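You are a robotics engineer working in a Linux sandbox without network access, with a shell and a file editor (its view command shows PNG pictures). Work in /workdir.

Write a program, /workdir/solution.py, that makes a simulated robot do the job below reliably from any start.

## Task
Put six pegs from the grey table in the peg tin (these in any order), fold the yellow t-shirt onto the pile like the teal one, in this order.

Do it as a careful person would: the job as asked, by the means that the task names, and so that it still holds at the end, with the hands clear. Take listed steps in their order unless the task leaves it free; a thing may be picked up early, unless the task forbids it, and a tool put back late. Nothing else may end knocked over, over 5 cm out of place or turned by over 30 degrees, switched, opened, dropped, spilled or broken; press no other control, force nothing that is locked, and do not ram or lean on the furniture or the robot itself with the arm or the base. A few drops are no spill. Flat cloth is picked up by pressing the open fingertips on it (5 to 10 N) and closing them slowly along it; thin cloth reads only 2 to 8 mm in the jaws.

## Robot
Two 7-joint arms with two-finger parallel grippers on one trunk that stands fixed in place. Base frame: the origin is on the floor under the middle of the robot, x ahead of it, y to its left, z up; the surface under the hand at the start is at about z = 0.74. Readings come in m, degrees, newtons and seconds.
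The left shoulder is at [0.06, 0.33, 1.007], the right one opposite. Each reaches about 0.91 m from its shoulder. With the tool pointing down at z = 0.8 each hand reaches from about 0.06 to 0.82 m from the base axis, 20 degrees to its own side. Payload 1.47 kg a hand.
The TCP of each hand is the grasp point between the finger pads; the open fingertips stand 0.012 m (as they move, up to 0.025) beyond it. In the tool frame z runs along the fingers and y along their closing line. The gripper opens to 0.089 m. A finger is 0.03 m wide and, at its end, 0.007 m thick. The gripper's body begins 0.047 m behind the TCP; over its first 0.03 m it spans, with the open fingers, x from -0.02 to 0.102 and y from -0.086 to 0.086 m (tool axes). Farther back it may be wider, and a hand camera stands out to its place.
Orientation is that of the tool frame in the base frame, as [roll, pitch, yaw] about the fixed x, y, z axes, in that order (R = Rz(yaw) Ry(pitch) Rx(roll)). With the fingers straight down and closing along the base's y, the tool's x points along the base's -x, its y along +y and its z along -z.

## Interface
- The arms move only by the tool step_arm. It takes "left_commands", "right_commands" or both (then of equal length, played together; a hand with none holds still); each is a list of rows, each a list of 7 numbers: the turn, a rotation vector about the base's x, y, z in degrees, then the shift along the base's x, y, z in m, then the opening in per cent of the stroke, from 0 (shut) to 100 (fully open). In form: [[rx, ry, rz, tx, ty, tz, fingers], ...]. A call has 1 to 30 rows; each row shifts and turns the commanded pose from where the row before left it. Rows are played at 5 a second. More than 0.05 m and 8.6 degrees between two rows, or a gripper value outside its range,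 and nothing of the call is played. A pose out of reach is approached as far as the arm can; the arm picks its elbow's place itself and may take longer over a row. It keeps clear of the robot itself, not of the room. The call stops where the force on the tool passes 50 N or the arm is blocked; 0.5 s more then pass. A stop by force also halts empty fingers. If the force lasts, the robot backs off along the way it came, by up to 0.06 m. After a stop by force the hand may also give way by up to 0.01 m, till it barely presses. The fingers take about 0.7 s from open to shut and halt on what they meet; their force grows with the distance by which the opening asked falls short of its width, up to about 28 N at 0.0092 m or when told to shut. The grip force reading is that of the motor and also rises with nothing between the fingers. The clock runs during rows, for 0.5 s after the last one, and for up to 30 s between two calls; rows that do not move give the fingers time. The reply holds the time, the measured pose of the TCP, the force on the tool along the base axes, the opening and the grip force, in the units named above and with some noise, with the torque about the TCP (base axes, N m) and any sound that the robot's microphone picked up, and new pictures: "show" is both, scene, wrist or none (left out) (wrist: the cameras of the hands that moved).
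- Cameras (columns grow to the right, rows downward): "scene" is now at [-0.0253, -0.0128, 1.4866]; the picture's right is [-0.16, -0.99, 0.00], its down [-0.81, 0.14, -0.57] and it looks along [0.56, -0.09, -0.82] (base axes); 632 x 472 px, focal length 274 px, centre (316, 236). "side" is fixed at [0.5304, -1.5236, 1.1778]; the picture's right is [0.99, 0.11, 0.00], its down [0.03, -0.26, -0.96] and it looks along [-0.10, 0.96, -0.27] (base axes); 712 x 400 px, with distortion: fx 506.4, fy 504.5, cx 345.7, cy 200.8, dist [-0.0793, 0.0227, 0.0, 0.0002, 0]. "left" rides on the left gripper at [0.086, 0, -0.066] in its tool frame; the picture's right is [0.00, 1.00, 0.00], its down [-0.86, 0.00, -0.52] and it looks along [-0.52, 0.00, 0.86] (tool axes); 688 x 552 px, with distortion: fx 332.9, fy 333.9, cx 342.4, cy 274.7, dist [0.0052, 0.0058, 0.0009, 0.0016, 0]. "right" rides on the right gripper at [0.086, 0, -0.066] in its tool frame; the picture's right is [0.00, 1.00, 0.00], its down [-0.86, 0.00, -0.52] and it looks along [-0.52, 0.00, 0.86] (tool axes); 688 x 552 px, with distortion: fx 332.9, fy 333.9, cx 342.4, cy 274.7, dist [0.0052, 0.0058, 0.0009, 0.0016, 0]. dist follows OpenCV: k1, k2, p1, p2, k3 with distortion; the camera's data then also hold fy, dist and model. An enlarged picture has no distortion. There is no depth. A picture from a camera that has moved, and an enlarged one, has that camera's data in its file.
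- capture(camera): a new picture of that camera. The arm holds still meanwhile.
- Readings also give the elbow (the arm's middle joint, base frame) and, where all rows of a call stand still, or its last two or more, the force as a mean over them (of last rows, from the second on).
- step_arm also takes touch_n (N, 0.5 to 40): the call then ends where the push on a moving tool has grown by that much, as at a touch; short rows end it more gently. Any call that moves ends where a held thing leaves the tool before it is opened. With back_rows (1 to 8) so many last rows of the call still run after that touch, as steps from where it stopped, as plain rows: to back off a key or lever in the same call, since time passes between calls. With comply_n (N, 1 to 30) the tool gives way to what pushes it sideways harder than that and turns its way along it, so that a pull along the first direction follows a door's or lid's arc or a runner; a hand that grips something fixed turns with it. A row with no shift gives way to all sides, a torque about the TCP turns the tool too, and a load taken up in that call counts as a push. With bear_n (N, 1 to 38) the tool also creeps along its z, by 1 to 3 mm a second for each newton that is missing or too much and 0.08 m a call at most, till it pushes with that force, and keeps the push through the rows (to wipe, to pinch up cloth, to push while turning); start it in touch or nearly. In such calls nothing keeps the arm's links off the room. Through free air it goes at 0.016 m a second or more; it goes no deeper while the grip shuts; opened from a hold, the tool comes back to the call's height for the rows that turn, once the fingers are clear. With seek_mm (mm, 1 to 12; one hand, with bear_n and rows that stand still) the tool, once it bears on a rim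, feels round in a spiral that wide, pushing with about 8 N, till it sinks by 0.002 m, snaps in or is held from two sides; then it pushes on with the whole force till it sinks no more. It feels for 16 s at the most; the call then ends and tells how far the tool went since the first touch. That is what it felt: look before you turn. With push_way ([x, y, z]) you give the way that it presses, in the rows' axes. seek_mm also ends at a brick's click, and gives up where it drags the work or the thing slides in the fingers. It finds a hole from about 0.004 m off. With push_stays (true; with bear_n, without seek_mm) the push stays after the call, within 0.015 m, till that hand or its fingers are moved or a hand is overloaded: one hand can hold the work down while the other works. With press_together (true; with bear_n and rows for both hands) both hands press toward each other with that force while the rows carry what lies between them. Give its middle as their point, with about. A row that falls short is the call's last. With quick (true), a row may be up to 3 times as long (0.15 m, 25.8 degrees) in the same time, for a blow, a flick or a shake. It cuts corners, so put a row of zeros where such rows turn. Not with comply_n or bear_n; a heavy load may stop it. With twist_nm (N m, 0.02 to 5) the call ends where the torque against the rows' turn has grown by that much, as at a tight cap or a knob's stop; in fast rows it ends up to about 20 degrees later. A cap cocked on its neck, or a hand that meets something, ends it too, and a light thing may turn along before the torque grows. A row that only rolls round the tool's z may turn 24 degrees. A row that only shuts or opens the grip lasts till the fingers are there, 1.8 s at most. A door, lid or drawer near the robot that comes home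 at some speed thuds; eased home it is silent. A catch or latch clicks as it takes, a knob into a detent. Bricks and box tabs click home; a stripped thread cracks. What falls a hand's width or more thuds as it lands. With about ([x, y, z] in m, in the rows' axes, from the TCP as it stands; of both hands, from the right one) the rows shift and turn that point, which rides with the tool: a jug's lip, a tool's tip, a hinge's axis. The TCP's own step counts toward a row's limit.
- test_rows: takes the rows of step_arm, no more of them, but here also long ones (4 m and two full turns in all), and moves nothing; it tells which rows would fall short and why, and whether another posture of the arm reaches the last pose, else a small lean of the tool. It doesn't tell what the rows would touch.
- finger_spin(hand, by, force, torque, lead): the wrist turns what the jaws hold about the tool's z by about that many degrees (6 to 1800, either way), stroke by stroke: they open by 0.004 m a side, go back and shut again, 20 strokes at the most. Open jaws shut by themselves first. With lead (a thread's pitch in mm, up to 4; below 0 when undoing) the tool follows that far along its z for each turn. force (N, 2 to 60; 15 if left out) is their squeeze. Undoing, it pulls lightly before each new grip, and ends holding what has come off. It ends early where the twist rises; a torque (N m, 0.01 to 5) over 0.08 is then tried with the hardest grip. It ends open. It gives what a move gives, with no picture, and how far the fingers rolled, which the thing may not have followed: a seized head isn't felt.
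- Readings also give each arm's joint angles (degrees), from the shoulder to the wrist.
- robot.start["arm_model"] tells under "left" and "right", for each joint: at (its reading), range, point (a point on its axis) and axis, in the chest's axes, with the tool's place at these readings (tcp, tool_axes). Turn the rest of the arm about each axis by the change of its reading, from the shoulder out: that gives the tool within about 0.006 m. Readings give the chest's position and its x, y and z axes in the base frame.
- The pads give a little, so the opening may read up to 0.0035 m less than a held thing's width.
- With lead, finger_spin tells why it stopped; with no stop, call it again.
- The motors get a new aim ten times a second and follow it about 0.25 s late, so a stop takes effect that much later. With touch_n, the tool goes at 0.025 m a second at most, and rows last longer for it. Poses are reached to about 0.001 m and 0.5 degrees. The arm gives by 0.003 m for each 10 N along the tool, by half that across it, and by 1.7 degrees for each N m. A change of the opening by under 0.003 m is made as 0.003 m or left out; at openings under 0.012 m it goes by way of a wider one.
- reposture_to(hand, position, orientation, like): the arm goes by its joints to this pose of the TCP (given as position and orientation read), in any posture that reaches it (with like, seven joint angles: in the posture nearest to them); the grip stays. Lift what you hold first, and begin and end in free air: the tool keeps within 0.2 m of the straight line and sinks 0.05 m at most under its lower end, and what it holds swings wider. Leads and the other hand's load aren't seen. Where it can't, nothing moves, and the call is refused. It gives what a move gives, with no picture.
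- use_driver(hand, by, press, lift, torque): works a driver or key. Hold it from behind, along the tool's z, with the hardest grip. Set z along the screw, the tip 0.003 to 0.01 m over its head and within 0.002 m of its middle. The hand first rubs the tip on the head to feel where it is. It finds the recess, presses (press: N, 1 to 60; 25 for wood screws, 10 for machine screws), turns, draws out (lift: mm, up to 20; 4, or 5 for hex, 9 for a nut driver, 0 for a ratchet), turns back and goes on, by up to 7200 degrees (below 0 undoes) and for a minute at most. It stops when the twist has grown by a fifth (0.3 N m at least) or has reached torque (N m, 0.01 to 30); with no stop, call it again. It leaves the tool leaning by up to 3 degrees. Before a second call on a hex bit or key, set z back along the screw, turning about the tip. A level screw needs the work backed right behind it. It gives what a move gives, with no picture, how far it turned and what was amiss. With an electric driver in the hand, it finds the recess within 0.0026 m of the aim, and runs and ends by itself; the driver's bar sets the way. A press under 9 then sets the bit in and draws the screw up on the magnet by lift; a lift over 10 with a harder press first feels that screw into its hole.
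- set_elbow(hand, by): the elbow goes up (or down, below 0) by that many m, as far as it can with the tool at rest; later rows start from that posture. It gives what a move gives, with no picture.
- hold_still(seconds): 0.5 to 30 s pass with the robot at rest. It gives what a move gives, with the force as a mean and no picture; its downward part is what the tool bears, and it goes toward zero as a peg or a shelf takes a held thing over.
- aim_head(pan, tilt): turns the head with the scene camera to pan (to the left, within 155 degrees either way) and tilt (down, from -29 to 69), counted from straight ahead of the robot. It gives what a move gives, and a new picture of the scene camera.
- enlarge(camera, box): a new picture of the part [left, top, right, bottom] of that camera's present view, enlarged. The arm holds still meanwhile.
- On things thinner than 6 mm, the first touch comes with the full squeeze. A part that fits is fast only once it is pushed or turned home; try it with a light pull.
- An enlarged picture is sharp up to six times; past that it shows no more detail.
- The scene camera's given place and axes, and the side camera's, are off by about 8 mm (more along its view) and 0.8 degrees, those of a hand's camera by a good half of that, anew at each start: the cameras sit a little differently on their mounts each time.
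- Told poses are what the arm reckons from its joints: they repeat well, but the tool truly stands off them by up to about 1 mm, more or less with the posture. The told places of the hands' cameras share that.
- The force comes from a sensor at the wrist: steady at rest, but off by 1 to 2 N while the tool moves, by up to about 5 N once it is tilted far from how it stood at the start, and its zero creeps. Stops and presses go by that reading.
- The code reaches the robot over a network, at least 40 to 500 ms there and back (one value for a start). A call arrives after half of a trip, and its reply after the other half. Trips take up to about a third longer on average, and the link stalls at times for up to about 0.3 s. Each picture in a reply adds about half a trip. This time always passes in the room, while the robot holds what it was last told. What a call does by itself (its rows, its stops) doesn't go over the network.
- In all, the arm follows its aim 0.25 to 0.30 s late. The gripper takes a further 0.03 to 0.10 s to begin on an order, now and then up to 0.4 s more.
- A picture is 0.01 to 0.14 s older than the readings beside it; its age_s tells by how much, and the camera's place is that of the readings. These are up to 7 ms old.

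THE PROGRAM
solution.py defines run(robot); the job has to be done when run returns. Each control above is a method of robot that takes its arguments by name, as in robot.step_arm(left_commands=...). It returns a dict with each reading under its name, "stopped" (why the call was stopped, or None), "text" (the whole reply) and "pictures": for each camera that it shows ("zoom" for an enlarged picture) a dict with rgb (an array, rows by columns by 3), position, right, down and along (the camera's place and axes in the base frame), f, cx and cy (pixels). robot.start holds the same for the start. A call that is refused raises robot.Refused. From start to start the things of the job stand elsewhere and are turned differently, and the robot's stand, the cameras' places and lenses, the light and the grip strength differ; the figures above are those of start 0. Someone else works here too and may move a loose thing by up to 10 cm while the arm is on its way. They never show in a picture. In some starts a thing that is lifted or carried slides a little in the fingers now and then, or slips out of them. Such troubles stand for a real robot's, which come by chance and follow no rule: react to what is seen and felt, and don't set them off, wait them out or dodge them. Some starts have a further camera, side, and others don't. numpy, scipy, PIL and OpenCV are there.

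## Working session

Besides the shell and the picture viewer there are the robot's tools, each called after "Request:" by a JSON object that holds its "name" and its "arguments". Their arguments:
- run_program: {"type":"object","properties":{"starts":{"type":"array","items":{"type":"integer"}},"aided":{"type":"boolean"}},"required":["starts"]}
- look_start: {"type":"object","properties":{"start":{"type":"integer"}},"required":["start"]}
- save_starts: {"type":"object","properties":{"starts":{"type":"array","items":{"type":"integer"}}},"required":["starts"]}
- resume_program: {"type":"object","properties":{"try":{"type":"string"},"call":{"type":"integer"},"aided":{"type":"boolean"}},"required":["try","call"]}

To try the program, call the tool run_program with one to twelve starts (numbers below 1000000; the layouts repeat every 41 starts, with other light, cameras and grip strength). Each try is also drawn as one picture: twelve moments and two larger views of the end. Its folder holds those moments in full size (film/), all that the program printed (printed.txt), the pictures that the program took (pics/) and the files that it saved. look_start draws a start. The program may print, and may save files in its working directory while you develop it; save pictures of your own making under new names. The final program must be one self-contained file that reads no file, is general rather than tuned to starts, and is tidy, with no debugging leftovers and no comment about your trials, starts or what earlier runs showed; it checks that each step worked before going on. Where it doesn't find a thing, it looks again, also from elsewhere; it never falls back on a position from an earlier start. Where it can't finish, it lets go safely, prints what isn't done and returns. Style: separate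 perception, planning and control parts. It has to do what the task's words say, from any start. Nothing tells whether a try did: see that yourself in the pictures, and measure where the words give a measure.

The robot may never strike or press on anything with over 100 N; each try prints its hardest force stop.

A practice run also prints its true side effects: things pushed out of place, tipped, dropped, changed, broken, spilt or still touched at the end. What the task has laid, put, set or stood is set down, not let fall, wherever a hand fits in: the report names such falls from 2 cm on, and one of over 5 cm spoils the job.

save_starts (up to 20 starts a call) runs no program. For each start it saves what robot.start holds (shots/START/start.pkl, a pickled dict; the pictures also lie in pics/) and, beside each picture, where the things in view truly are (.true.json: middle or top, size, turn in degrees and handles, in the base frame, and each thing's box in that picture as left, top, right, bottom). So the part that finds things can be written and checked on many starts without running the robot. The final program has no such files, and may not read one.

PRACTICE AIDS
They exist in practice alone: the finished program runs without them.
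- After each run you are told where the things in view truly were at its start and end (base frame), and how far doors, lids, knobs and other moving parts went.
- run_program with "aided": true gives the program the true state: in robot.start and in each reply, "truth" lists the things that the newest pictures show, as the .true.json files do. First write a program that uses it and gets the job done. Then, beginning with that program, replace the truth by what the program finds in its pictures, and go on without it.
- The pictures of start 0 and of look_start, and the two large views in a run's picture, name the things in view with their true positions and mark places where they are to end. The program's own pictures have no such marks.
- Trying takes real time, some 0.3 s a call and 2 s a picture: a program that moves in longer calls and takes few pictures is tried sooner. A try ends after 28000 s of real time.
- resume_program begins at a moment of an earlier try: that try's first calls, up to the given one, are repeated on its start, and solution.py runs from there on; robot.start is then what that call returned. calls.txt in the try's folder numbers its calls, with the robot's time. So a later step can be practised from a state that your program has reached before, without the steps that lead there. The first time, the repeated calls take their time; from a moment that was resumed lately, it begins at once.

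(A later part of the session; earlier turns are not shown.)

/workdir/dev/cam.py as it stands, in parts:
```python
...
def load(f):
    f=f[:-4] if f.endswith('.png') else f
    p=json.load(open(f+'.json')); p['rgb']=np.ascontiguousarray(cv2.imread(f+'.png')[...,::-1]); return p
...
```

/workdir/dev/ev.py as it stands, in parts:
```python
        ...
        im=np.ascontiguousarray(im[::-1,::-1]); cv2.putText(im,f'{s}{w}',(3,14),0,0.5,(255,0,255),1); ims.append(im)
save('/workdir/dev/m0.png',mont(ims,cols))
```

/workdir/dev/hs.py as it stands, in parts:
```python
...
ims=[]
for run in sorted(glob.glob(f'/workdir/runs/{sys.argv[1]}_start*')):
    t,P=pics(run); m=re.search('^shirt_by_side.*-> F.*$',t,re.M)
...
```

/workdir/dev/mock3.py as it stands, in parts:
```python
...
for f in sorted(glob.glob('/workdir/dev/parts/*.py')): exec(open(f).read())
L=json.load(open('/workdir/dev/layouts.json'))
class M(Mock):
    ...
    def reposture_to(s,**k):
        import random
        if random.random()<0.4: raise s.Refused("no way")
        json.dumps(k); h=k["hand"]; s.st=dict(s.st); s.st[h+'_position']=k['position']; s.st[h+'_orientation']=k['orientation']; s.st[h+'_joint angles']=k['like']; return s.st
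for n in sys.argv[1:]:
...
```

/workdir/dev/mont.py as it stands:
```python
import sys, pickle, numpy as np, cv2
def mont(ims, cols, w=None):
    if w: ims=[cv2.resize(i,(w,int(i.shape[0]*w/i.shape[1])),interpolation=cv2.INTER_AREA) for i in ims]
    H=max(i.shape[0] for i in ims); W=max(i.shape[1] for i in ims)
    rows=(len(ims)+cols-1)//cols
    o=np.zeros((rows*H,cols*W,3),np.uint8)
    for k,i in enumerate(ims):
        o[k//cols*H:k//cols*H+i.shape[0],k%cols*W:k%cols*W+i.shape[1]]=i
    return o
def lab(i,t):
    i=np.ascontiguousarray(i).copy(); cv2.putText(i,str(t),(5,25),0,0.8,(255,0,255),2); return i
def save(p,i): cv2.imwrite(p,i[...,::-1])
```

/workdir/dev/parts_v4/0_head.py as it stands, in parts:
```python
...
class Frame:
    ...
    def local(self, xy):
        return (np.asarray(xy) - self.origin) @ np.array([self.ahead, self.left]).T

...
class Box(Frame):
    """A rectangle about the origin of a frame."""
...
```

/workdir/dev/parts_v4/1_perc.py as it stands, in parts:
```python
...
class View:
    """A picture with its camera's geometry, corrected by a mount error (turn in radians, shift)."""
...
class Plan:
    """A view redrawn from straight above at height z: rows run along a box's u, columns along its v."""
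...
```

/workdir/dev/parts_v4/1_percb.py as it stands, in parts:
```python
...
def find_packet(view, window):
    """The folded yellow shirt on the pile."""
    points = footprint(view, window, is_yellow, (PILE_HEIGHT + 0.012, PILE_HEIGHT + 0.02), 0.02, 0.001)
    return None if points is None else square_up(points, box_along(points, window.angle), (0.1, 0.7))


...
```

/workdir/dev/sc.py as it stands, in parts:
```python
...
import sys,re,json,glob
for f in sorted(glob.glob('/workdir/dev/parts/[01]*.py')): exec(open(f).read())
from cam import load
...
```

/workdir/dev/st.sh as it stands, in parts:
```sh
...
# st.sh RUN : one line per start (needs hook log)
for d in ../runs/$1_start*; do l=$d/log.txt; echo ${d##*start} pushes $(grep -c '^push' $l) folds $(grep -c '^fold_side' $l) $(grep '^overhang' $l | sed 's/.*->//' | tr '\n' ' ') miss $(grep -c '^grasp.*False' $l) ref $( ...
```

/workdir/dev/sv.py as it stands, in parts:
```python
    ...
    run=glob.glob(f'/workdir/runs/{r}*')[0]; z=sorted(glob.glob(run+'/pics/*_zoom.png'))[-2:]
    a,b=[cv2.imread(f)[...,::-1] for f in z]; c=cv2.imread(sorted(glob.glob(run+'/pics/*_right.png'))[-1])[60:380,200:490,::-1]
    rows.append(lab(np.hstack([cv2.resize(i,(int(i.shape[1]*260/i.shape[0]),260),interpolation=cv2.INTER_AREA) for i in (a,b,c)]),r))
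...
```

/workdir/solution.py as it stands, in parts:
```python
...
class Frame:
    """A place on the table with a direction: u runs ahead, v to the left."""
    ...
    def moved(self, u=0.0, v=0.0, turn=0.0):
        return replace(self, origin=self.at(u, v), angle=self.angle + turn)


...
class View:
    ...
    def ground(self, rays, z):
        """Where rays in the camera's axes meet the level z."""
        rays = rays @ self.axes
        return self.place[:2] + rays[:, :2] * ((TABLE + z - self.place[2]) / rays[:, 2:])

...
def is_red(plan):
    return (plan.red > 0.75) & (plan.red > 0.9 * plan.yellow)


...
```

Request:
{"name": "run_program", "arguments": {"starts": [700091,232118,9164,759178,4126,279627,114994,314137,415021,412051,679995,277684]}}

```text
start 700091: the program ran to its end; ended at 502 s after 260 calls; force stops 0; side effects: none; picture: runs/032_start700091/film.png
truly, at the start (base frame, m): peg middle [0.356, 0.435, 0.748], turned -7.0 degrees; peg tin top [0.854, 0.449, 0.744], turned -100.0 degrees; peg middle [0.428, 0.256, 0.748], turned -121.0 degrees; peg middle [0.39, -0.263, 0.748], turned -74.0 degrees; peg middle [0.476, 0.509, 0.748], turned 177.0 degrees; peg middle [0.338, -0.478, 0.748], turned 32.0 degrees; peg middle [0.546, -0.583, 0.748], turned -4.0 degrees; yellow t-shirt middle [0.535, 0.018, 0.742], its own corners (two of the hem, then the upper outer ends) [[0.302, 0.183, 0.742], [0.305, -0.15, 0.742], [0.652, -0.233, 0.743], [0.647, 0.272, 0.743]], the middle of its top edge [0.738, 0.02, 0.742], 100% lying open; peg tin middle [0.854, 0.449, 0.765], turned -100.0 degrees
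truly, at the end (base frame, m): peg middle [0.851, 0.48, 0.752], turned 7.0 degrees; peg tin top [0.854, 0.449, 0.744], turned -100.0 degrees; peg middle [0.853, 0.415, 0.752], turned -180.0 degrees; peg middle [0.857, 0.449, 0.752], turned -173.0 degrees; peg middle [0.855, 0.465, 0.752], turned 7.0 degrees; peg middle [0.856, 0.432, 0.752], turned 5.0 degrees; peg middle [0.855, 0.457, 0.765], turned 7.0 degrees; yellow t-shirt middle [0.574, -0.391, 0.795], its own corners (two of the hem, then the upper outer ends) [[0.669, -0.352, 0.786], [0.63, -0.436, 0.788], [0.649, -0.376, 0.793], [0.612, -0.442, 0.798]], the middle of its top edge [0.696, -0.419, 0.783], 30% lying open; fudge box middle [0.435, -0.71, 0.75], turned -8.0 degrees; folded teal t-shirt middle [0.586, -0.394, 0.771], turned -102.0 degrees; blue mailer left inner wall middle [0.43, -0.843, 0.741], turned to 0.0 degrees (shut 90.0, open 0.0); folded blue t-shirt middle [0.593, -0.401, 0.75], turned -103.0 degrees
truly, parts that move: blue mailer left inner wall turns from 90 (shut) to 0 (open) degrees: 0 at the start, 0 to 0 on the way, 0 at the end; blue mailer left wall top turns from 90 (shut) to 0 (open) degrees: 0 at the start, 0 to 0 on the way, 0 at the end; blue mailer left outer wall turns from 90 (shut) to 0 (open) degrees: -0 at the start, -0 to -0 on the way, -0 at the end; blue mailer left front ear turns from 90 (shut) to 0 (open) degrees: -0 at the start, -0 to -0 on the way, -0 at the end; blue mailer left back ear turns from 90 (shut) to 0 (open) degrees: 0 at the start, 0 to 0 on the way, 0 at the end; blue mailer left lid wing turns from 90 (shut) to 0 (open) degrees: 0 at the start, 0 to 0 on the way, 0 at the end

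start 232118: the program ran to its end; ended at 474 s after 267 calls; force stops 0; side effects: none; picture: runs/032_start232118/film.png
truly, at the start (base frame, m): peg middle [0.414, -0.478, 0.748], turned 164.0 degrees; peg tin top [0.726, 0.335, 0.744], turned 120.0 degrees; peg middle [0.462, 0.277, 0.748], turned -38.0 degrees; peg middle [0.405, -0.64, 0.748], turned 66.0 degrees; peg middle [0.469, -0.251, 0.748], turned 15.0 degrees; peg middle [0.46, 0.449, 0.748], turned -131.0 degrees; peg middle [0.663, 0.477, 0.748], turned -17.0 degrees; yellow t-shirt middle [0.576, -0.055, 0.742], its own corners (two of the hem, then the upper outer ends) [[0.344, 0.112, 0.742], [0.345, -0.221, 0.742], [0.691, -0.307, 0.743], [0.691, 0.198, 0.743]], the middle of its top edge [0.779, -0.055, 0.742], 100% lying open; peg tin middle [0.726, 0.335, 0.765], turned 120.0 degrees
truly, at the end (base frame, m): peg middle [0.727, 0.367, 0.752], turned 1.0 degrees; peg tin top [0.726, 0.335, 0.744], turned 120.0 degrees; peg middle [0.728, 0.303, 0.752], turned -180.0 degrees; peg middle [0.728, 0.334, 0.752], turned 0.0 degrees; peg middle [0.729, 0.352, 0.752], turned 1.0 degrees; peg middle [0.729, 0.319, 0.752], turned 180.0 degrees; peg middle [0.73, 0.336, 0.767], turned -179.0 degrees; yellow t-shirt middle [0.628, -0.47, 0.795], its own corners (two of the hem, then the upper outer ends) [[0.705, -0.441, 0.783], [0.71, -0.528, 0.787], [0.694, -0.445, 0.803], [0.667, -0.504, 0.787]], the middle of its top edge [0.749, -0.489, 0.782], 29% lying open; fudge box middle [0.485, -0.76, 0.75], turned -8.0 degrees; folded teal t-shirt middle [0.638, -0.469, 0.771], turned -96.0 degrees
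truly, parts that move: blue mailer left inner wall turns from 90 (shut) to 0 (open) degrees: 0 at the start, 0 to 0 on the way, 0 at the end; blue mailer left outer wall turns from 90 (shut) to 0 (open) degrees: -0 at the start, -0 to -0 on the way, -0 at the end; blue mailer left front ear turns from 90 (shut) to 0 (open) degrees: -0 at the start, -0 to -0 on the way, -0 at the end; blue mailer left back ear turns from 90 (shut) to 0 (open) degrees: 0 at the start, 0 to 0 on the way, 0 at the end; blue mailer left lid wing turns from 90 (shut) to 0 (open) degrees: 0 at the start, 0 to 0 on the way, 0 at the end

start 9164: the program ran to its end; ended at 426 s after 200 calls; force stops 0; side effects: none; picture: runs/032_start9164/film.png
truly, at the start (base frame, m): peg middle [0.312, -0.175, 0.748], turned -88.0 degrees; peg tin top [0.724, 0.584, 0.744], turned 57.0 degrees; peg middle [0.516, 0.527, 0.748], turned 16.0 degrees; peg middle [0.329, -0.379, 0.748], turned -110.0 degrees; peg middle [0.362, -0.234, 0.748], turned -88.0 degrees; peg middle [0.411, 0.439, 0.748], turned 125.0 degrees; peg middle [0.279, 0.479, 0.748], turned 101.0 degrees; yellow t-shirt middle [0.468, 0.16, 0.742], its own corners (two of the hem, then the upper outer ends) [[0.236, 0.327, 0.742], [0.237, -0.006, 0.742], [0.583, -0.092, 0.743], [0.583, 0.413, 0.743]], the middle of its top edge [0.671, 0.16, 0.742], 100% lying open; folded teal t-shirt middle [0.523, -0.259, 0.771], turned -86.0 degrees; folded blue t-shirt middle [0.535, -0.252, 0.75], turned -89.0 degrees
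truly, at the end (base frame, m): peg middle [0.708, 0.629, 0.752], turned 20.0 degrees; peg tin top [0.724, 0.584, 0.744], turned 57.0 degrees; peg middle [0.742, 0.541, 0.752], turned 22.0 degrees; peg middle [0.726, 0.595, 0.752], turned -159.0 degrees; peg middle [0.72, 0.609, 0.752], turned 22.0 degrees; peg middle [0.731, 0.578, 0.752], turned 21.0 degrees; peg middle [0.737, 0.59, 0.765], turned 22.0 degrees; yellow t-shirt middle [0.509, -0.262, 0.794], its own corners (two of the hem, then the upper outer ends) [[0.592, -0.209, 0.791], [0.593, -0.293, 0.792], [0.57, -0.224, 0.798], [0.558, -0.313, 0.792]], the middle of its top edge [0.631, -0.258, 0.783], 29% lying open; fudge box middle [0.385, -0.56, 0.75], turned -8.0 degrees; blue mailer left inner wall middle [0.38, -0.693, 0.741], turned to 0.0 degrees (shut 90.0, open 0.0); blue mailer left wall top middle [0.38, -0.728, 0.741], turned to 0.0 degrees (shut 90.0, open 0.0); blue mailer left front ear middle [0.295, -0.776, 0.741], turned to -0.0 degrees (shut 90.0, open 0.0); blue mailer left outer wall middle [0.38, -0.764, 0.741], turned to -0.0 degrees (shut 90.0, open 0.0); blue mailer left back ear middle [0.465, -0.776, 0.741], turned to 0.0 degrees (shut 90.0, open 0.0)
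truly, parts that move: blue mailer left inner wall turns from 90 (shut) to 0 (open) degrees: 0 at the start, 0 to 0 on the way, 0 at the end; blue mailer left wall top turns from 90 (shut) to 0 (open) degrees: 0 at the start, 0 to 0 on the way, 0 at the end; blue mailer left front ear turns from 90 (shut) to 0 (open) degrees: -0 at the start, -0 to -0 on the way, -0 at the end; blue mailer left outer wall turns from 90 (shut) to 0 (open) degrees: -0 at the start, -0 to -0 on the way, -0 at the end; blue mailer left back ear turns from 90 (shut) to 0 (open) degrees: 0 at the start, 0 to 0 on the way, 0 at the end

start 759178: the program ran to its end; ended at 496 s after 261 calls; force stops 0; side effects: none; picture: runs/032_start759178/film.png
truly, at the start (base frame, m): peg middle [0.474, -0.295, 0.748], turned -95.0 degrees; peg tin top [0.765, 0.52, 0.744], turned -8.0 degrees; peg middle [0.531, 0.602, 0.748], turned -127.0 degrees; peg middle [0.606, 0.421, 0.748], turned -141.0 degrees; peg middle [0.491, 0.369, 0.748], turned -151.0 degrees; peg middle [0.486, -0.493, 0.748], turned -118.0 degrees; peg middle [0.563, -0.169, 0.748], turned -37.0 degrees; yellow t-shirt middle [0.676, 0.095, 0.742], its own corners (two of the hem, then the upper outer ends) [[0.445, 0.262, 0.742], [0.445, -0.071, 0.742], [0.791, -0.157, 0.743], [0.791, 0.347, 0.743]], the middle of its top edge [0.879, 0.095, 0.742], 100% lying open
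truly, at the end (base frame, m): peg middle [0.754, 0.57, 0.752], turned -166.0 degrees; peg tin top [0.765, 0.52, 0.744], turned -8.0 degrees; peg middle [0.763, 0.493, 0.752], turned 178.0 degrees; peg middle [0.762, 0.531, 0.752], turned -171.0 degrees; peg middle [0.76, 0.547, 0.752], turned 11.0 degrees; peg middle [0.768, 0.514, 0.752], turned 5.0 degrees; peg middle [0.767, 0.523, 0.765], turned -173.0 degrees; yellow t-shirt middle [0.756, -0.331, 0.792], its own corners (two of the hem, then the upper outer ends) [[0.829, -0.261, 0.79], [0.874, -0.395, 0.796], [0.819, -0.297, 0.792], [0.807, -0.358, 0.787]], the middle of its top edge [0.872, -0.319, 0.783], 30% lying open; fudge box middle [0.585, -0.61, 0.75], turned -8.0 degrees
truly, parts that move: blue mailer left inner wall turns from 90 (shut) to 0 (open) degrees: 0 at the start, 0 to 0 on the way, 0 at the end; blue mailer left wall top turns from 90 (shut) to 0 (open) degrees: 0 at the start, 0 to 0 on the way, 0 at the end; blue mailer left outer wall turns from 90 (shut) to 0 (open) degrees: -0 at the start, -0 to -0 on the way, -0 at the end; blue mailer left front ear turns from 90 (shut) to 0 (open) degrees: -0 at the start, -0 to -0 on the way, -0 at the end; blue mailer left back ear turns from 90 (shut) to 0 (open) degrees: 0 at the start, 0 to 0 on the way, 0 at the end; blue mailer left lid wing turns from 90 (shut) to 0 (open) degrees: 0 at the start, 0 to 0 on the way, 0 at the end

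start 4126: the program ran to its end; ended at 620 s after 314 calls; force stops 0; side effects: none; picture: runs/032_start4126/film.png
truly, at the start (base frame, m): peg middle [0.59, 0.156, 0.748], turned 149.0 degrees; peg middle [0.559, 0.346, 0.748], turned -15.0 degrees; peg middle [0.491, 0.426, 0.748], turned -5.0 degrees; peg middle [0.487, -0.577, 0.748], turned -25.0 degrees; peg middle [0.513, -0.435, 0.748], turned 78.0 degrees; peg middle [0.491, -0.666, 0.748], turned 9.0 degrees; yellow t-shirt middle [0.676, -0.055, 0.742], its own corners (two of the hem, then the upper outer ends) [[0.444, 0.112, 0.742], [0.445, -0.221, 0.742], [0.791, -0.307, 0.743], [0.791, 0.198, 0.743]], the middle of its top edge [0.879, -0.055, 0.742], 100% lying open
truly, at the end (base frame, m): peg middle [0.747, 0.441, 0.752], turned 16.0 degrees; peg tin top [0.767, 0.39, 0.744], turned -68.0 degrees; peg middle [0.772, 0.351, 0.752], turned 4.0 degrees; peg middle [0.77, 0.391, 0.752], turned -173.0 degrees; peg middle [0.759, 0.421, 0.752], turned -167.0 degrees; peg middle [0.77, 0.375, 0.752], turned 6.0 degrees; peg middle [0.769, 0.391, 0.767], turned 5.0 degrees; yellow t-shirt middle [0.733, -0.453, 0.795], its own corners (two of the hem, then the upper outer ends) [[0.82, -0.398, 0.785], [0.823, -0.496, 0.792], [0.799, -0.423, 0.797], [0.781, -0.444, 0.787]], the middle of its top edge [0.853, -0.45, 0.783], 29% lying open
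truly, parts that move: blue mailer left inner wall turns from 90 (shut) to 0 (open) degrees: 0 at the start, 0 to 0 on the way, 0 at the end; blue mailer left wall top turns from 90 (shut) to 0 (open) degrees: 0 at the start, 0 to 0 on the way, 0 at the end; blue mailer left outer wall turns from 90 (shut) to 0 (open) degrees: -0 at the start, -0 to -0 on the way, -0 at the end; blue mailer left front ear turns from 90 (shut) to 0 (open) degrees: -0 at the start, -0 to -0 on the way, -0 at the end; blue mailer left back ear turns from 90 (shut) to 0 (open) degrees: 0 at the start, 0 to 0 on the way, 0 at the end; blue mailer left lid wing turns from 90 (shut) to 0 (open) degrees: 0 at the start, 0 to 0 on the way, 0 at the end

start 279627: the program ran to its end; ended at 617 s after 295 calls; force stops 0; side effects: none; picture: runs/032_start279627/film.png
truly, at the start (base frame, m): peg middle [0.378, 0.086, 0.748], turned -6.0 degrees; peg tin top [0.54, 0.298, 0.744], turned -84.0 degrees; peg middle [0.366, 0.398, 0.748], turned -54.0 degrees; peg middle [0.446, -0.593, 0.748], turned 125.0 degrees; peg middle [0.346, -0.618, 0.748], turned 170.0 degrees; peg middle [0.579, -0.683, 0.748], turned 153.0 degrees; peg middle [0.411, 0.277, 0.748], turned -113.0 degrees; yellow t-shirt middle [0.526, -0.105, 0.742], its own corners (two of the hem, then the upper outer ends) [[0.295, 0.062, 0.742], [0.295, -0.271, 0.742], [0.641, -0.357, 0.743], [0.641, 0.147, 0.743]], the middle of its top edge [0.729, -0.105, 0.742], 100% lying open; fudge box middle [0.435, -0.81, 0.75], turned -8.0 degrees; peg tin middle [0.54, 0.298, 0.765], turned -84.0 degrees; blue mailer left inner wall middle [0.43, -0.943, 0.741], turned to 0.0 degrees (shut 90.0, open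 0.0); blue mailer left wall top middle [0.43, -0.978, 0.741], turned to 0.0 degrees (shut 90.0, open 0.0)
truly, at the end (base frame, m): peg middle [0.546, 0.351, 0.752], turned 177.0 degrees; peg tin top [0.54, 0.298, 0.744], turned -84.0 degrees; peg middle [0.537, 0.235, 0.752], turned -3.0 degrees; peg middle [0.538, 0.267, 0.752], turned -4.0 degrees; peg middle [0.545, 0.33, 0.752], turned 174.0 degrees; peg middle [0.541, 0.29, 0.752], turned 175.0 degrees; peg middle [0.543, 0.305, 0.752], turned 175.0 degrees; yellow t-shirt middle [0.641, -0.483, 0.794], its own corners (two of the hem, then the upper outer ends) [[0.729, -0.454, 0.791], [0.713, -0.532, 0.787], [0.703, -0.453, 0.801], [0.669, -0.536, 0.792]], the middle of its top edge [0.763, -0.503, 0.783], 29% lying open; fudge box middle [0.435, -0.81, 0.75], turned -8.0 degrees
truly, parts that move: blue mailer left inner wall turns from 90 (shut) to 0 (open) degrees: 0 at the start, 0 to 0 on the way, 0 at the end; blue mailer left wall top turns from 90 (shut) to 0 (open) degrees: 0 at the start, 0 to 0 on the way, 0 at the end; blue mailer left outer wall turns from 90 (shut) to 0 (open) degrees: -0 at the start, -0 to -0 on the way, -0 at the end; blue mailer left back ear turns from 90 (shut) to 0 (open) degrees: 0 at the start, 0 to 0 on the way, 0 at the end; blue mailer left front ear turns from 90 (shut) to 0 (open) degrees: -0 at the start, -0 to -0 on the way, -0 at the end; blue mailer left lid wing turns from 90 (shut) to 0 (open) degrees: 0 at the start, 0 to 0 on the way, 0 at the end

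start 114994: the program ran to its end; ended at 551 s after 304 calls; force stops 0; side effects: none; picture: runs/032_start114994/film.png
truly, at the start (base frame, m): peg middle [0.43, -0.469, 0.748], turned -63.0 degrees; peg tin top [0.851, 0.279, 0.744], turned 124.0 degrees; peg middle [0.435, -0.625, 0.748], turned -45.0 degrees; peg middle [0.555, 0.198, 0.748], turned 0.0 degrees; peg middle [0.578, 0.308, 0.748], turned -172.0 degrees; peg middle [0.462, 0.323, 0.748], turned 39.0 degrees; peg middle [0.675, -0.705, 0.748], turned -13.0 degrees; yellow t-shirt middle [0.626, -0.105, 0.742], its own corners (two of the hem, then the upper outer ends) [[0.395, 0.062, 0.742], [0.395, -0.271, 0.742], [0.741, -0.357, 0.743], [0.741, 0.148, 0.743]], the middle of its top edge [0.829, -0.105, 0.742], 100% lying open
truly, at the end (base frame, m): peg middle [0.835, 0.319, 0.752], turned -146.0 degrees; peg tin top [0.851, 0.282, 0.744], turned 124.0 degrees; peg middle [0.852, 0.234, 0.752], turned 3.0 degrees; peg middle [0.856, 0.253, 0.752], turned 4.0 degrees; peg middle [0.86, 0.289, 0.752], turned 8.0 degrees; peg middle [0.855, 0.272, 0.752], turned 8.0 degrees; peg middle [0.853, 0.288, 0.767], turned 2.0 degrees; yellow t-shirt middle [0.664, -0.498, 0.794], its own corners (two of the hem, then the upper outer ends) [[0.751, -0.467, 0.791], [0.739, -0.541, 0.787], [0.729, -0.447, 0.803], [0.711, -0.512, 0.787]], the middle of its top edge [0.789, -0.493, 0.783], 28% lying open
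truly, parts that move: blue mailer left inner wall turns from 90 (shut) to 0 (open) degrees: 0 at the start, 0 to 0 on the way, 0 at the end; blue mailer left lid wing turns from 90 (shut) to 0 (open) degrees: 0 at the start, 0 to 0 on the way, 0 at the end; blue mailer lid turns from 90 (shut) to 0 (open) degrees: -0 at the start, -0 to -0 on the way, -0 at the end; blue mailer tuck flap turns from 90 (shut) to 0 (open) degrees: -0 at the start, -0 to -0 on the way, -0 at the end; blue mailer left wall top turns from 90 (shut) to 0 (open) degrees: 0 at the start, 0 to 0 on the way, 0 at the end

start 314137: the program ran to its end; ended at 561 s after 303 calls; force stops 0; side effects: none; picture: runs/032_start314137/film.png
truly, at the start (base frame, m): peg middle [0.445, -0.631, 0.748], turned -98.0 degrees; peg tin top [0.773, 0.359, 0.744], turned -52.0 degrees; peg middle [0.748, -0.68, 0.748], turned 4.0 degrees; peg middle [0.569, 0.251, 0.748], turned 49.0 degrees; peg middle [0.549, 0.332, 0.748], turned -2.0 degrees; peg middle [0.437, -0.47, 0.748], turned 141.0 degrees; peg middle [0.451, 0.432, 0.748], turned 166.0 degrees; yellow t-shirt middle [0.626, -0.055, 0.742], its own corners (two of the hem, then the upper outer ends) [[0.394, 0.112, 0.742], [0.395, -0.221, 0.742], [0.741, -0.307, 0.743], [0.741, 0.198, 0.743]], the middle of its top edge [0.829, -0.055, 0.742], 100% lying open; folded teal t-shirt middle [0.638, -0.457, 0.771], turned -71.0 degrees; folded blue t-shirt middle [0.647, -0.448, 0.75], turned -74.0 degrees
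truly, at the end (base frame, m): peg middle [0.772, 0.405, 0.752], turned 2.0 degrees; peg tin top [0.773, 0.359, 0.744], turned -52.0 degrees; peg middle [0.778, 0.314, 0.752], turned -177.0 degrees; peg middle [0.772, 0.358, 0.752], turned 2.0 degrees; peg middle [0.775, 0.38, 0.752], turned 2.0 degrees; peg middle [0.774, 0.331, 0.752], turned -1.0 degrees; peg middle [0.776, 0.36, 0.767], turned -177.0 degrees; yellow t-shirt middle [0.619, -0.467, 0.794], its own corners (two of the hem, then the upper outer ends) [[0.686, -0.387, 0.786], [0.711, -0.484, 0.787], [0.66, -0.41, 0.797], [0.685, -0.482, 0.794]], the middle of its top edge [0.736, -0.437, 0.783], 30% lying open; fudge box middle [0.535, -0.76, 0.75], turned -8.0 degrees; folded teal t-shirt middle [0.629, -0.462, 0.771], turned -73.0 degrees
truly, parts that move: blue mailer left inner wall turns from 90 (shut) to 0 (open) degrees: 0 at the start, 0 to 0 on the way, 0 at the end; blue mailer left wall top turns from 90 (shut) to 0 (open) degrees: 0 at the start, 0 to 0 on the way, 0 at the end; blue mailer left outer wall turns from 90 (shut) to 0 (open) degrees: -0 at the start, -0 to -0 on the way, -0 at the end; blue mailer left front ear turns from 90 (shut) to 0 (open) degrees: -0 at the start, -0 to -0 on the way, -0 at the end; blue mailer left back ear turns from 90 (shut) to 0 (open) degrees: 0 at the start, 0 to 0 on the way, 0 at the end; blue mailer left lid wing turns from 90 (shut) to 0 (open) degrees: 0 at the start, 0 to 0 on the way, 0 at the end

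start 415021: the program ran to its end; ended at 435 s after 237 calls; force stops 0; side effects: none; picture: runs/032_start415021/film.png
truly, at the start (base frame, m): peg middle [0.339, 0.309, 0.748], turned 43.0 degrees; peg tin top [0.761, 0.483, 0.744], turned -40.0 degrees; peg middle [0.361, -0.236, 0.748], turned 92.0 degrees; peg middle [0.508, 0.512, 0.748], turned 119.0 degrees; peg middle [0.479, -0.566, 0.748], turned 159.0 degrees; peg middle [0.382, -0.385, 0.748], turned -96.0 degrees; peg middle [0.388, 0.538, 0.748], turned -155.0 degrees; yellow t-shirt middle [0.476, 0.045, 0.742], its own corners (two of the hem, then the upper outer ends) [[0.244, 0.212, 0.742], [0.245, -0.121, 0.742], [0.591, -0.207, 0.743], [0.591, 0.298, 0.743]], the middle of its top edge [0.679, 0.045, 0.742], 100% lying open; folded teal t-shirt middle [0.547, -0.381, 0.771], turned -105.0 degrees; folded blue t-shirt middle [0.557, -0.38, 0.75], turned -108.0 degrees
truly, at the end (base frame, m): peg middle [0.755, 0.527, 0.752], turned -169.0 degrees; peg tin top [0.761, 0.483, 0.744], turned -40.0 degrees; peg middle [0.772, 0.454, 0.752], turned -170.0 degrees; peg middle [0.76, 0.485, 0.752], turned 14.0 degrees; peg middle [0.762, 0.507, 0.752], turned -167.0 degrees; peg middle [0.777, 0.471, 0.752], turned 12.0 degrees; peg middle [0.764, 0.486, 0.767], turned -167.0 degrees; yellow t-shirt middle [0.525, -0.372, 0.793], its own corners (two of the hem, then the upper outer ends) [[0.622, -0.348, 0.792], [0.591, -0.429, 0.791], [0.608, -0.375, 0.789], [0.568, -0.425, 0.798]], the middle of its top edge [0.642, -0.403, 0.783], 31% lying open; fudge box middle [0.385, -0.66, 0.75], turned -8.0 degrees; blue mailer left inner wall middle [0.38, -0.793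, 0.741], turned to 0.0 degrees (shut 90.0, open 0.0); folded teal t-shirt middle [0.534, -0.373, 0.771], turned -107.0 degrees; blue mailer left wall top middle [0.38, -0.828, 0.741], turned to 0.0 degrees (shut 90.0, open 0.0); folded blue t-shirt middle [0.543, -0.377, 0.75], turned -108.0 degrees; blue mailer left outer wall middle [0.38, -0.864, 0.741], turned to -0.0 degrees (shut 90.0, open 0.0); blue mailer left front ear middle [0.295, -0.876, 0.741], turned to -0.0 degrees (shut 90.0, open 0.0)
truly, parts that move: blue mailer left inner wall turns from 90 (shut) to 0 (open) degrees: 0 at the start, 0 to 0 on the way, 0 at the end; blue mailer left wall top turns from 90 (shut) to 0 (open) degrees: 0 at the start, 0 to 0 on the way, 0 at the end; blue mailer left outer wall turns from 90 (shut) to 0 (open) degrees: -0 at the start, -0 to -0 on the way, -0 at the end; blue mailer left front ear turns from 90 (shut) to 0 (open) degrees: -0 at the start, -0 to -0 on the way, -0 at the end; blue mailer left back ear turns from 90 (shut) to 0 (open) degrees: 0 at the start, 0 to 0 on the way, 0 at the end; blue mailer left lid wing turns from 90 (shut) to 0 (open) degrees: 0 at the start, 0 to 0 on the way, 0 at the end

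start 412051: the program ran to its end; ended at 566 s after 258 calls; force stops 0; side effects: none; picture: runs/032_start412051/film.png
truly, at the start (base frame, m): peg middle [0.462, -0.25, 0.748], turned 11.0 degrees; peg tin top [0.878, 0.413, 0.744], turned -103.0 degrees; peg middle [0.423, -0.339, 0.748], turned -56.0 degrees; peg middle [0.667, 0.359, 0.748], turned 14.0 degrees; peg middle [0.567, 0.49, 0.748], turned 125.0 degrees; peg middle [0.495, 0.279, 0.748], turned 24.0 degrees; peg middle [0.601, -0.545, 0.748], turned -129.0 degrees; yellow t-shirt middle [0.576, 0.045, 0.742], its own corners (two of the hem, then the upper outer ends) [[0.344, 0.212, 0.742], [0.345, -0.121, 0.742], [0.691, -0.207, 0.743], [0.691, 0.298, 0.743]], the middle of its top edge [0.779, 0.045, 0.742], 100% lying open; folded teal t-shirt middle [0.659, -0.348, 0.771], turned -90.0 degrees; folded blue t-shirt middle [0.669, -0.345, 0.75], turned -93.0 degrees
truly, at the end (base frame, m): peg middle [0.874, 0.44, 0.752], turned 5.0 degrees; peg tin top [0.878, 0.413, 0.744], turned -103.0 degrees; peg middle [0.874, 0.366, 0.752], turned 179.0 degrees; peg middle [0.882, 0.408, 0.752], turned 5.0 degrees; peg middle [0.878, 0.425, 0.752], turned 5.0 degrees; peg middle [0.88, 0.416, 0.765], turned 5.0 degrees; peg middle [0.882, 0.391, 0.752], turned -179.0 degrees; yellow t-shirt middle [0.645, -0.35, 0.794], its own corners (two of the hem, then the upper outer ends) [[0.729, -0.324, 0.785], [0.733, -0.395, 0.787], [0.701, -0.328, 0.799], [0.691, -0.373, 0.794]], the middle of its top edge [0.763, -0.359, 0.782], 28% lying open; fudge box middle [0.485, -0.66, 0.75], turned -8.0 degrees; blue mailer left inner wall middle [0.48, -0.793, 0.741], turned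 to 0.0 degrees (shut 90.0, open 0.0); blue mailer left wall top middle [0.48, -0.828, 0.741], turned to 0.0 degrees (shut 90.0, open 0.0)
truly, parts that move: blue mailer left inner wall turns from 90 (shut) to 0 (open) degrees: 0 at the start, 0 to 0 on the way, 0 at the end; blue mailer left wall top turns from 90 (shut) to 0 (open) degrees: 0 at the start, 0 to 0 on the way, 0 at the end; blue mailer left back ear turns from 90 (shut) to 0 (open) degrees: 0 at the start, 0 to 0 on the way, 0 at the end; blue mailer left lid wing turns from 90 (shut) to 0 (open) degrees: 0 at the start, 0 to 0 on the way, 0 at the end; blue mailer left outer wall turns from 90 (shut) to 0 (open) degrees: -0 at the start, -0 to -0 on the way, -0 at the end

start 679995: the program ran to its end; ended at 451 s after 260 calls; force stops 0; side effects: none; picture: runs/032_start679995/film.png
truly, at the start (base frame, m): peg middle [0.572, 0.436, 0.748], turned 150.0 degrees; peg tin top [0.767, 0.396, 0.744], turned 79.0 degrees; peg middle [0.388, 0.292, 0.748], turned -20.0 degrees; peg middle [0.395, -0.582, 0.748], turned -134.0 degrees; peg middle [0.369, -0.491, 0.748], turned 159.0 degrees; peg middle [0.505, 0.333, 0.748], turned -113.0 degrees; peg middle [0.339, -0.284, 0.748], turned 97.0 degrees; yellow t-shirt middle [0.516, 0.009, 0.742], its own corners (two of the hem, then the upper outer ends) [[0.284, 0.175, 0.742], [0.285, -0.158, 0.742], [0.632, -0.243, 0.743], [0.63, 0.262, 0.743]], the middle of its top edge [0.719, 0.01, 0.742], 100% lying open; peg tin middle [0.767, 0.396, 0.765], turned 79.0 degrees; folded teal t-shirt middle [0.656, -0.393, 0.771], turned -87.0 degrees; folded blue t-shirt middle [0.667, -0.387, 0.75], turned -89.0 degrees
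truly, at the end (base frame, m): peg middle [0.767, 0.43, 0.752], turned -175.0 degrees; peg tin top [0.767, 0.396, 0.744], turned 79.0 degrees; peg middle [0.76, 0.349, 0.752], turned 172.0 degrees; peg middle [0.77, 0.381, 0.752], turned 6.0 degrees; peg middle [0.77, 0.414, 0.752], turned -175.0 degrees; peg middle [0.77, 0.396, 0.752], turned -174.0 degrees; peg middle [0.769, 0.405, 0.764], turned -174.0 degrees; yellow t-shirt middle [0.64, -0.392, 0.794], its own corners (two of the hem, then the upper outer ends) [[0.724, -0.338, 0.79], [0.723, -0.43, 0.786], [0.689, -0.341, 0.801], [0.688, -0.426, 0.789]], the middle of its top edge [0.762, -0.381, 0.783], 29% lying open; fudge box middle [0.435, -0.71, 0.75], turned -8.0 degrees; blue mailer left inner wall middle [0.43, -0.843, 0.741], turned to 0.0 degrees (shut 90.0, open 0.0)
truly, parts that move: blue mailer left inner wall turns from 90 (shut) to 0 (open) degrees: 0 at the start, 0 to 0 on the way, 0 at the end; blue mailer left wall top turns from 90 (shut) to 0 (open) degrees: 0 at the start, 0 to 0 on the way, 0 at the end; blue mailer left outer wall turns from 90 (shut) to 0 (open) degrees: -0 at the start, -0 to -0 on the way, -0 at the end; blue mailer left front ear turns from 90 (shut) to 0 (open) degrees: -0 at the start, -0 to -0 on the way, -0 at the end; blue mailer left back ear turns from 90 (shut) to 0 (open) degrees: 0 at the start, 0 to 0 on the way, 0 at the end; blue mailer left lid wing turns from 90 (shut) to 0 (open) degrees: 0 at the start, 0 to 0 on the way, 0 at the end

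start 277684: the program ran to its end; ended at 453 s after 248 calls; force stops 0; side effects: none; picture: runs/032_start277684/film.png
truly, at the start (base frame, m): peg middle [0.479, -0.581, 0.748], turned 7.0 degrees; peg tin top [0.804, 0.409, 0.744], turned 74.0 degrees; peg middle [0.44, 0.414, 0.748], turned -17.0 degrees; peg middle [0.369, -0.453, 0.748], turned 94.0 degrees; peg middle [0.358, -0.337, 0.748], turned 5.0 degrees; peg middle [0.483, 0.22, 0.748], turned -80.0 degrees; peg middle [0.461, 0.506, 0.748], turned -8.0 degrees; yellow t-shirt middle [0.526, -0.005, 0.742], its own corners (two of the hem, then the upper outer ends) [[0.294, 0.162, 0.742], [0.295, -0.171, 0.742], [0.641, -0.257, 0.743], [0.641, 0.248, 0.743]], the middle of its top edge [0.729, -0.005, 0.742], 100% lying open; folded teal t-shirt middle [0.561, -0.387, 0.771], turned -98.0 degrees; folded blue t-shirt middle [0.571, -0.391, 0.75], turned -101.0 degrees
truly, at the end (base frame, m): peg middle [0.8, 0.458, 0.752], turned 5.0 degrees; peg tin top [0.804, 0.409, 0.744], turned 74.0 degrees; peg middle [0.798, 0.358, 0.752], turned -3.0 degrees; peg middle [0.808, 0.408, 0.752], turned 3.0 degrees; peg middle [0.804, 0.425, 0.752], turned 4.0 degrees; peg middle [0.805, 0.392, 0.752], turned 179.0 degrees; peg middle [0.806, 0.417, 0.765], turned 3.0 degrees; yellow t-shirt middle [0.536, -0.383, 0.796], its own corners (two of the hem, then the upper outer ends) [[0.616, -0.371, 0.794], [0.618, -0.453, 0.791], [0.592, -0.39, 0.787], [0.58, -0.38, 0.803]], the middle of its top edge [0.653, -0.403, 0.783], 29% lying open; fudge box middle [0.435, -0.71, 0.75], turned -8.0 degrees; folded teal t-shirt middle [0.544, -0.384, 0.771], turned -100.0 degrees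; folded blue t-shirt middle [0.553, -0.392, 0.75], turned -100.0 degrees; blue mailer left inner wall middle [0.43, -0.843, 0.741], turned to 0.0 degrees (shut 90.0, open 0.0)
truly, parts that move: blue mailer left inner wall turns from 90 (shut) to 0 (open) degrees: 0 at the start, 0 to 0 on the way, 0 at the end; blue mailer left lid wing turns from 90 (shut) to 0 (open) degrees: 0 at the start, 0 to 0 on the way, 0 at the end; blue mailer left wall top turns from 90 (shut) to 0 (open) degrees: 0 at the start, 0 to 0 on the way, 0 at the end; blue mailer left outer wall turns from 90 (shut) to 0 (open) degrees: -0 at the start, -0 to -0 on the way, -0 at the end; blue mailer left front ear turns from 90 (shut) to 0 (open) degrees: -0 at the start, -0 to -0 on the way, -0 at the end
```

```bash
cd /workdir/dev; export OMP_NUM_THREADS=1; cat > fin.py <<'E'
"""fin.py RUN : the last look at the packet in each try, from above, with the pile's place at the start (no log needed)"""
import sys,json,glob
for f in sorted(glob.glob('/workdir/dev/parts/[01]*.py')): exec(open(f).read())
from cam import load
from mont import *
L=json.load(open('/workdir/dev/layouts.json')); ims=[]
for run in sorted(glob.glob(f'/workdir/runs/{sys.argv[1]}_start*')):
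    s=int(run.split('start')[1]); T=L[str(s%41)]['teal']; home=Box(np.array(T[:2]),T[2],.229,.189)
    v=View(load(sorted(glob.glob(run+'/pics/*_right.png'))[-1]))
    b=find_packet(v,replace(home,length=.5,width=.5))
    print(s,s%41,open(run+'/printed.txt').read().strip()[:200] or 'nothing printed',b and f'size {b.length:.3f}x{b.width:.3f} off home {np.round(1000*home.local(b.origin)).astype(int)} turn {b.angle-home.angle:.0f}')
    win=replace(b or home,length=.3,width=.28); pl=Plan(v,win,.058,.001); im=pl.rgb.copy()
    pts=(win.local(home.corners)+win.size/2)/pl.cell; cv2.polylines(im,[np.int32(pts[:,::-1].round())],True,(0,255,255),1)
    im=np.ascontiguousarray(im[::-1,::-1]); cv2.putText(im,str(s),(3,14),0,0.5,(255,0,255),1); ims.append(im)
save('/workdir/dev/m0.png',mont(ims,4))
E
python3 fin.py 032
```

```text
114994 30 nothing printed size 0.241x0.184 off home [ 1 -7] turn -2
232118 17 nothing printed size 0.231x0.187 off home [-1 -2] turn -2
277684 32 nothing printed size 0.234x0.194 off home [-19   6] turn -3
279627 7 nothing printed size 0.230x0.180 off home [3 4] turn 3
314137 36 nothing printed size 0.232x0.196 off home [-3 -7] turn -3
412051 1 nothing printed size 0.228x0.185 off home [ 1 -6] turn -3
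4126 26 nothing printed size 0.235x0.196 off home [-5  3] turn 2
415021 19 nothing printed size 0.237x0.204 off home [-13  -1] turn -2
679995 10 nothing printed size 0.239x0.192 off home [-2  0] turn 4
700091 16 nothing printed size 0.244x0.202 off home [ 0 -4] turn -1
759178 22 nothing printed size 0.232x0.201 off home [0 8] turn -1
9164 21 nothing printed size 0.232x0.186 off home [ 1 -3] turn -1
```

View /workdir/dev/m0.png

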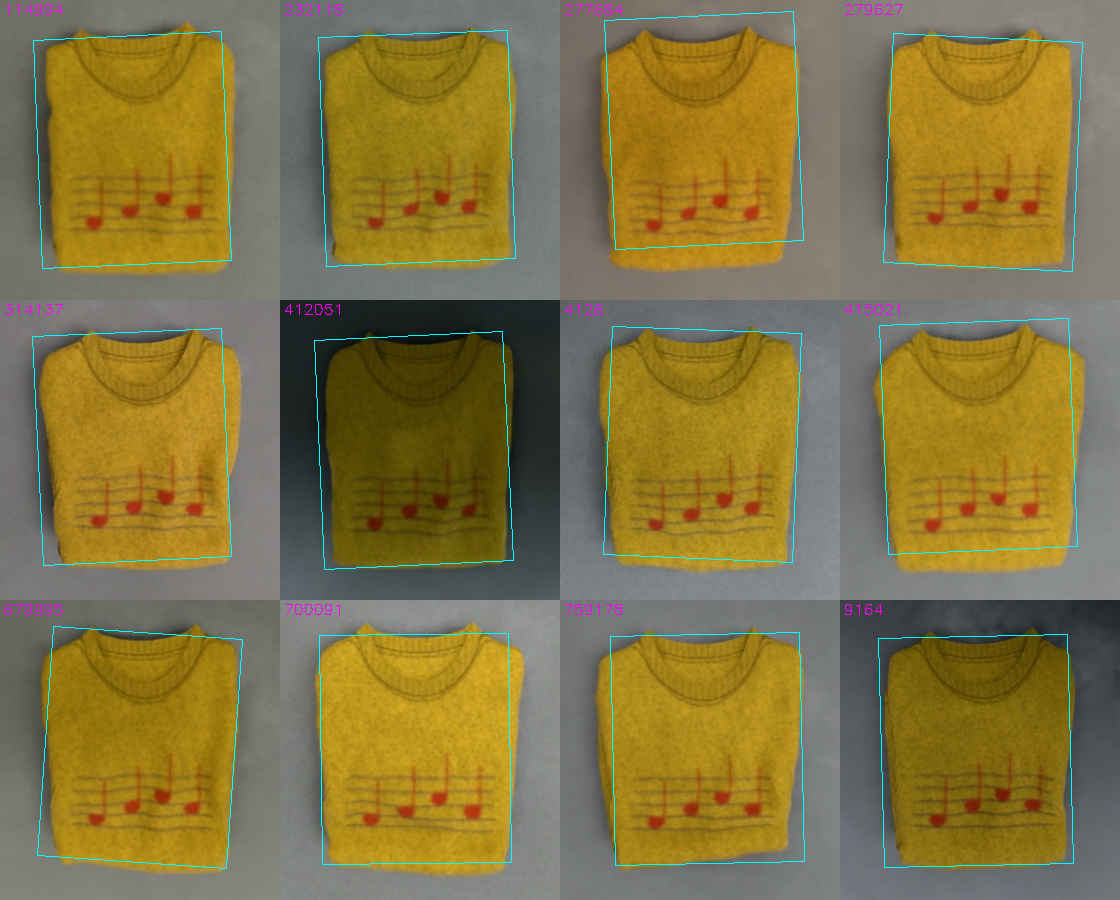

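```bash
cd /workdir/dev; export OMP_NUM_THREADS=1; cmp ../solution.py ../runs/032_start9164/solution.py && echo same; grep -cE 'Spy|log\.txt|truth' ../solution.py; python3 - <<'E'
import json,glob
for f in sorted(glob.glob('/workdir/dev/parts/[01]*.py')): exec(open(f).read())
from cam import load
L=json.load(open('layouts.json'))
for run in sorted(glob.glob('/workdir/runs/032_start*')):
    s=int(run.split('start')[1]); T=L[str(s%41)]; sh=Frame(np.array(T['shirt'][:2]),T['shirt'][2]).moved(-.232)
    fs=sorted(f for f in glob.glob(run+'/pics/*.png') if '/000_' not in f)
    heads=[i for i,f in enumerate(fs) if f.endswith('scene.png')]
    out=[]
    for f in fs[heads[1]:heads[-1]]:
        if f.endswith(('left.png','right.png')):
            p=load(f); v=View(p); c=v.ground(np.array([[0,0.3,1.]]),0)[0]
            pl=Plan(v,Box(c,0,.12,.12),.03,.004)
            if is_red(pl).mean()>.25: out.append('T')
            else: out.append(f.split('_')[-1][0].upper())
    print(s,'scans',len(heads)-1,''.join(out))
E
```

```text
same
0
114994 scans 2 LLLTLTRLTRLTRLL
232118 scans 2 LLLTLTLTRLTRLT
277684 scans 2 LLLLLTLLRLLRLL
279627 scans 2 LLLLLLRLLRLLRLL
314137 scans 4 LLLTLLRLTRLTRLTLTLLT
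412051 scans 3 LTLTLTLTLRLTLT
4126 scans 2 LLLTLTRLTRLLRLT
415021 scans 2 LLLLLLLLLTRLL
679995 scans 2 LTLTLTLTRLTRLT
700091 scans 2 LTLTLTLTRLTRLT
759178 scans 2 LLLLLLLTLTLTRLL
9164 scans 2 LTLLLLLLLLLT
```

View /workdir/runs/032_start114994/film.png

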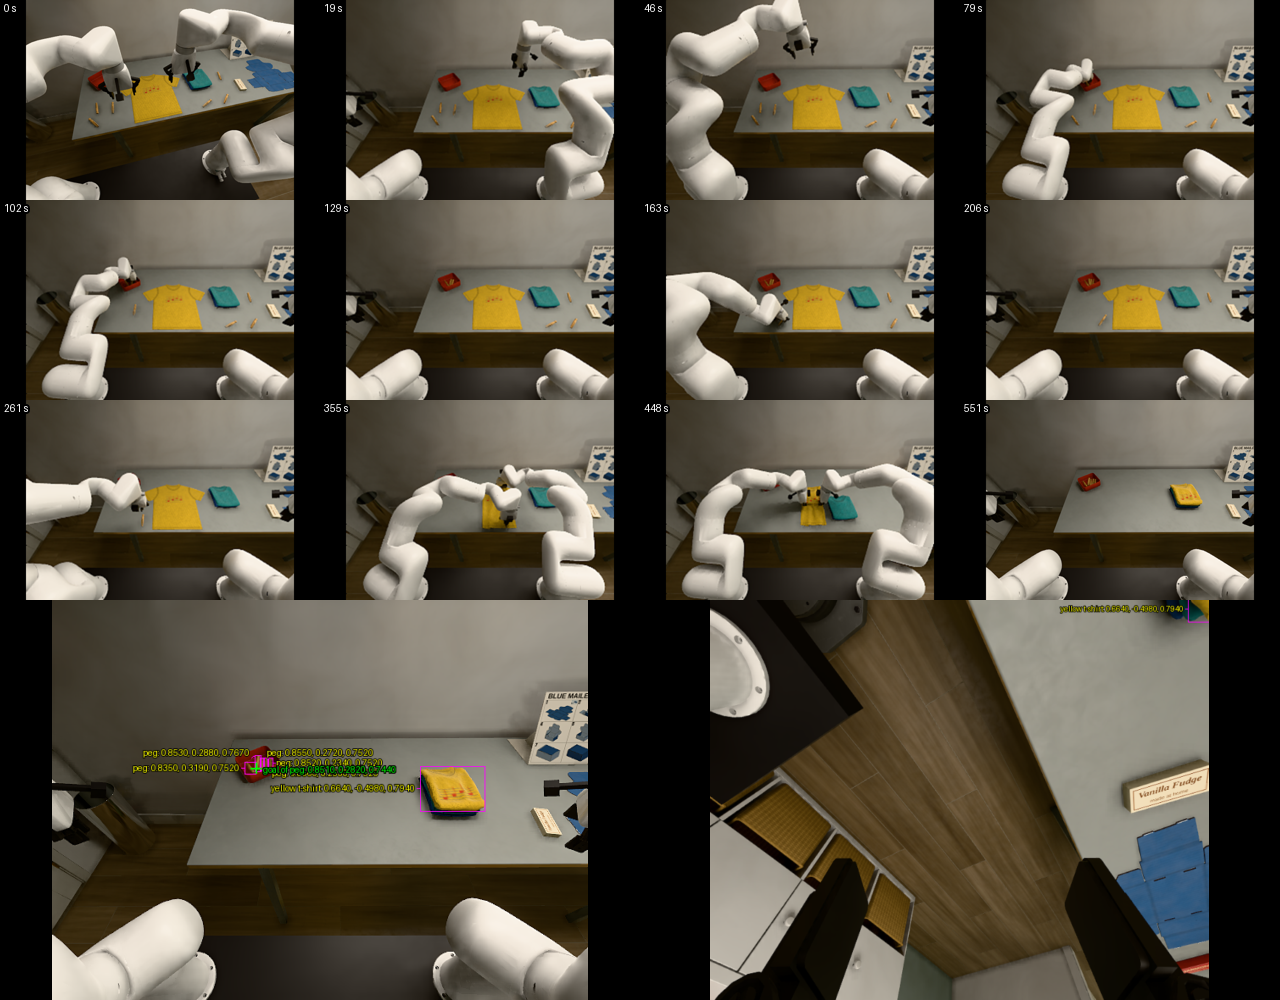

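```bash
cd /workdir/dev; export OMP_NUM_THREADS=1; python3 - <<'E'
import glob,cv2,numpy as np,json
from mont import *
run='/workdir/runs/032_start314137'
fs=sorted(f for f in glob.glob(run+'/pics/*.png') if '/000_' not in f)
heads=[i for i,f in enumerate(fs) if f.endswith('scene.png')]
ims=[]
for f in fs[heads[1]:heads[-1]]:
    if f.endswith(('left.png','right.png')):
        im=cv2.resize(cv2.imread(f)[:,:,::-1],None,fx=.33,fy=.33,interpolation=cv2.INTER_AREA).copy()
        j=json.load(open(f[:-4]+'.json')); p=j['position']
        cv2.putText(im,f.split('/')[-1][:5]+f' {p[0]:.2f},{p[1]:.2f}',(3,14),0,0.5,(255,0,255),1); ims.append(im)
save('m0.png',mont(ims,5)); print([fs[i][-13:] for i in heads])
E
```

```text
['004_scene.png', '047_scene.png', '205_scene.png', '226_scene.png', '250_scene.png']
```

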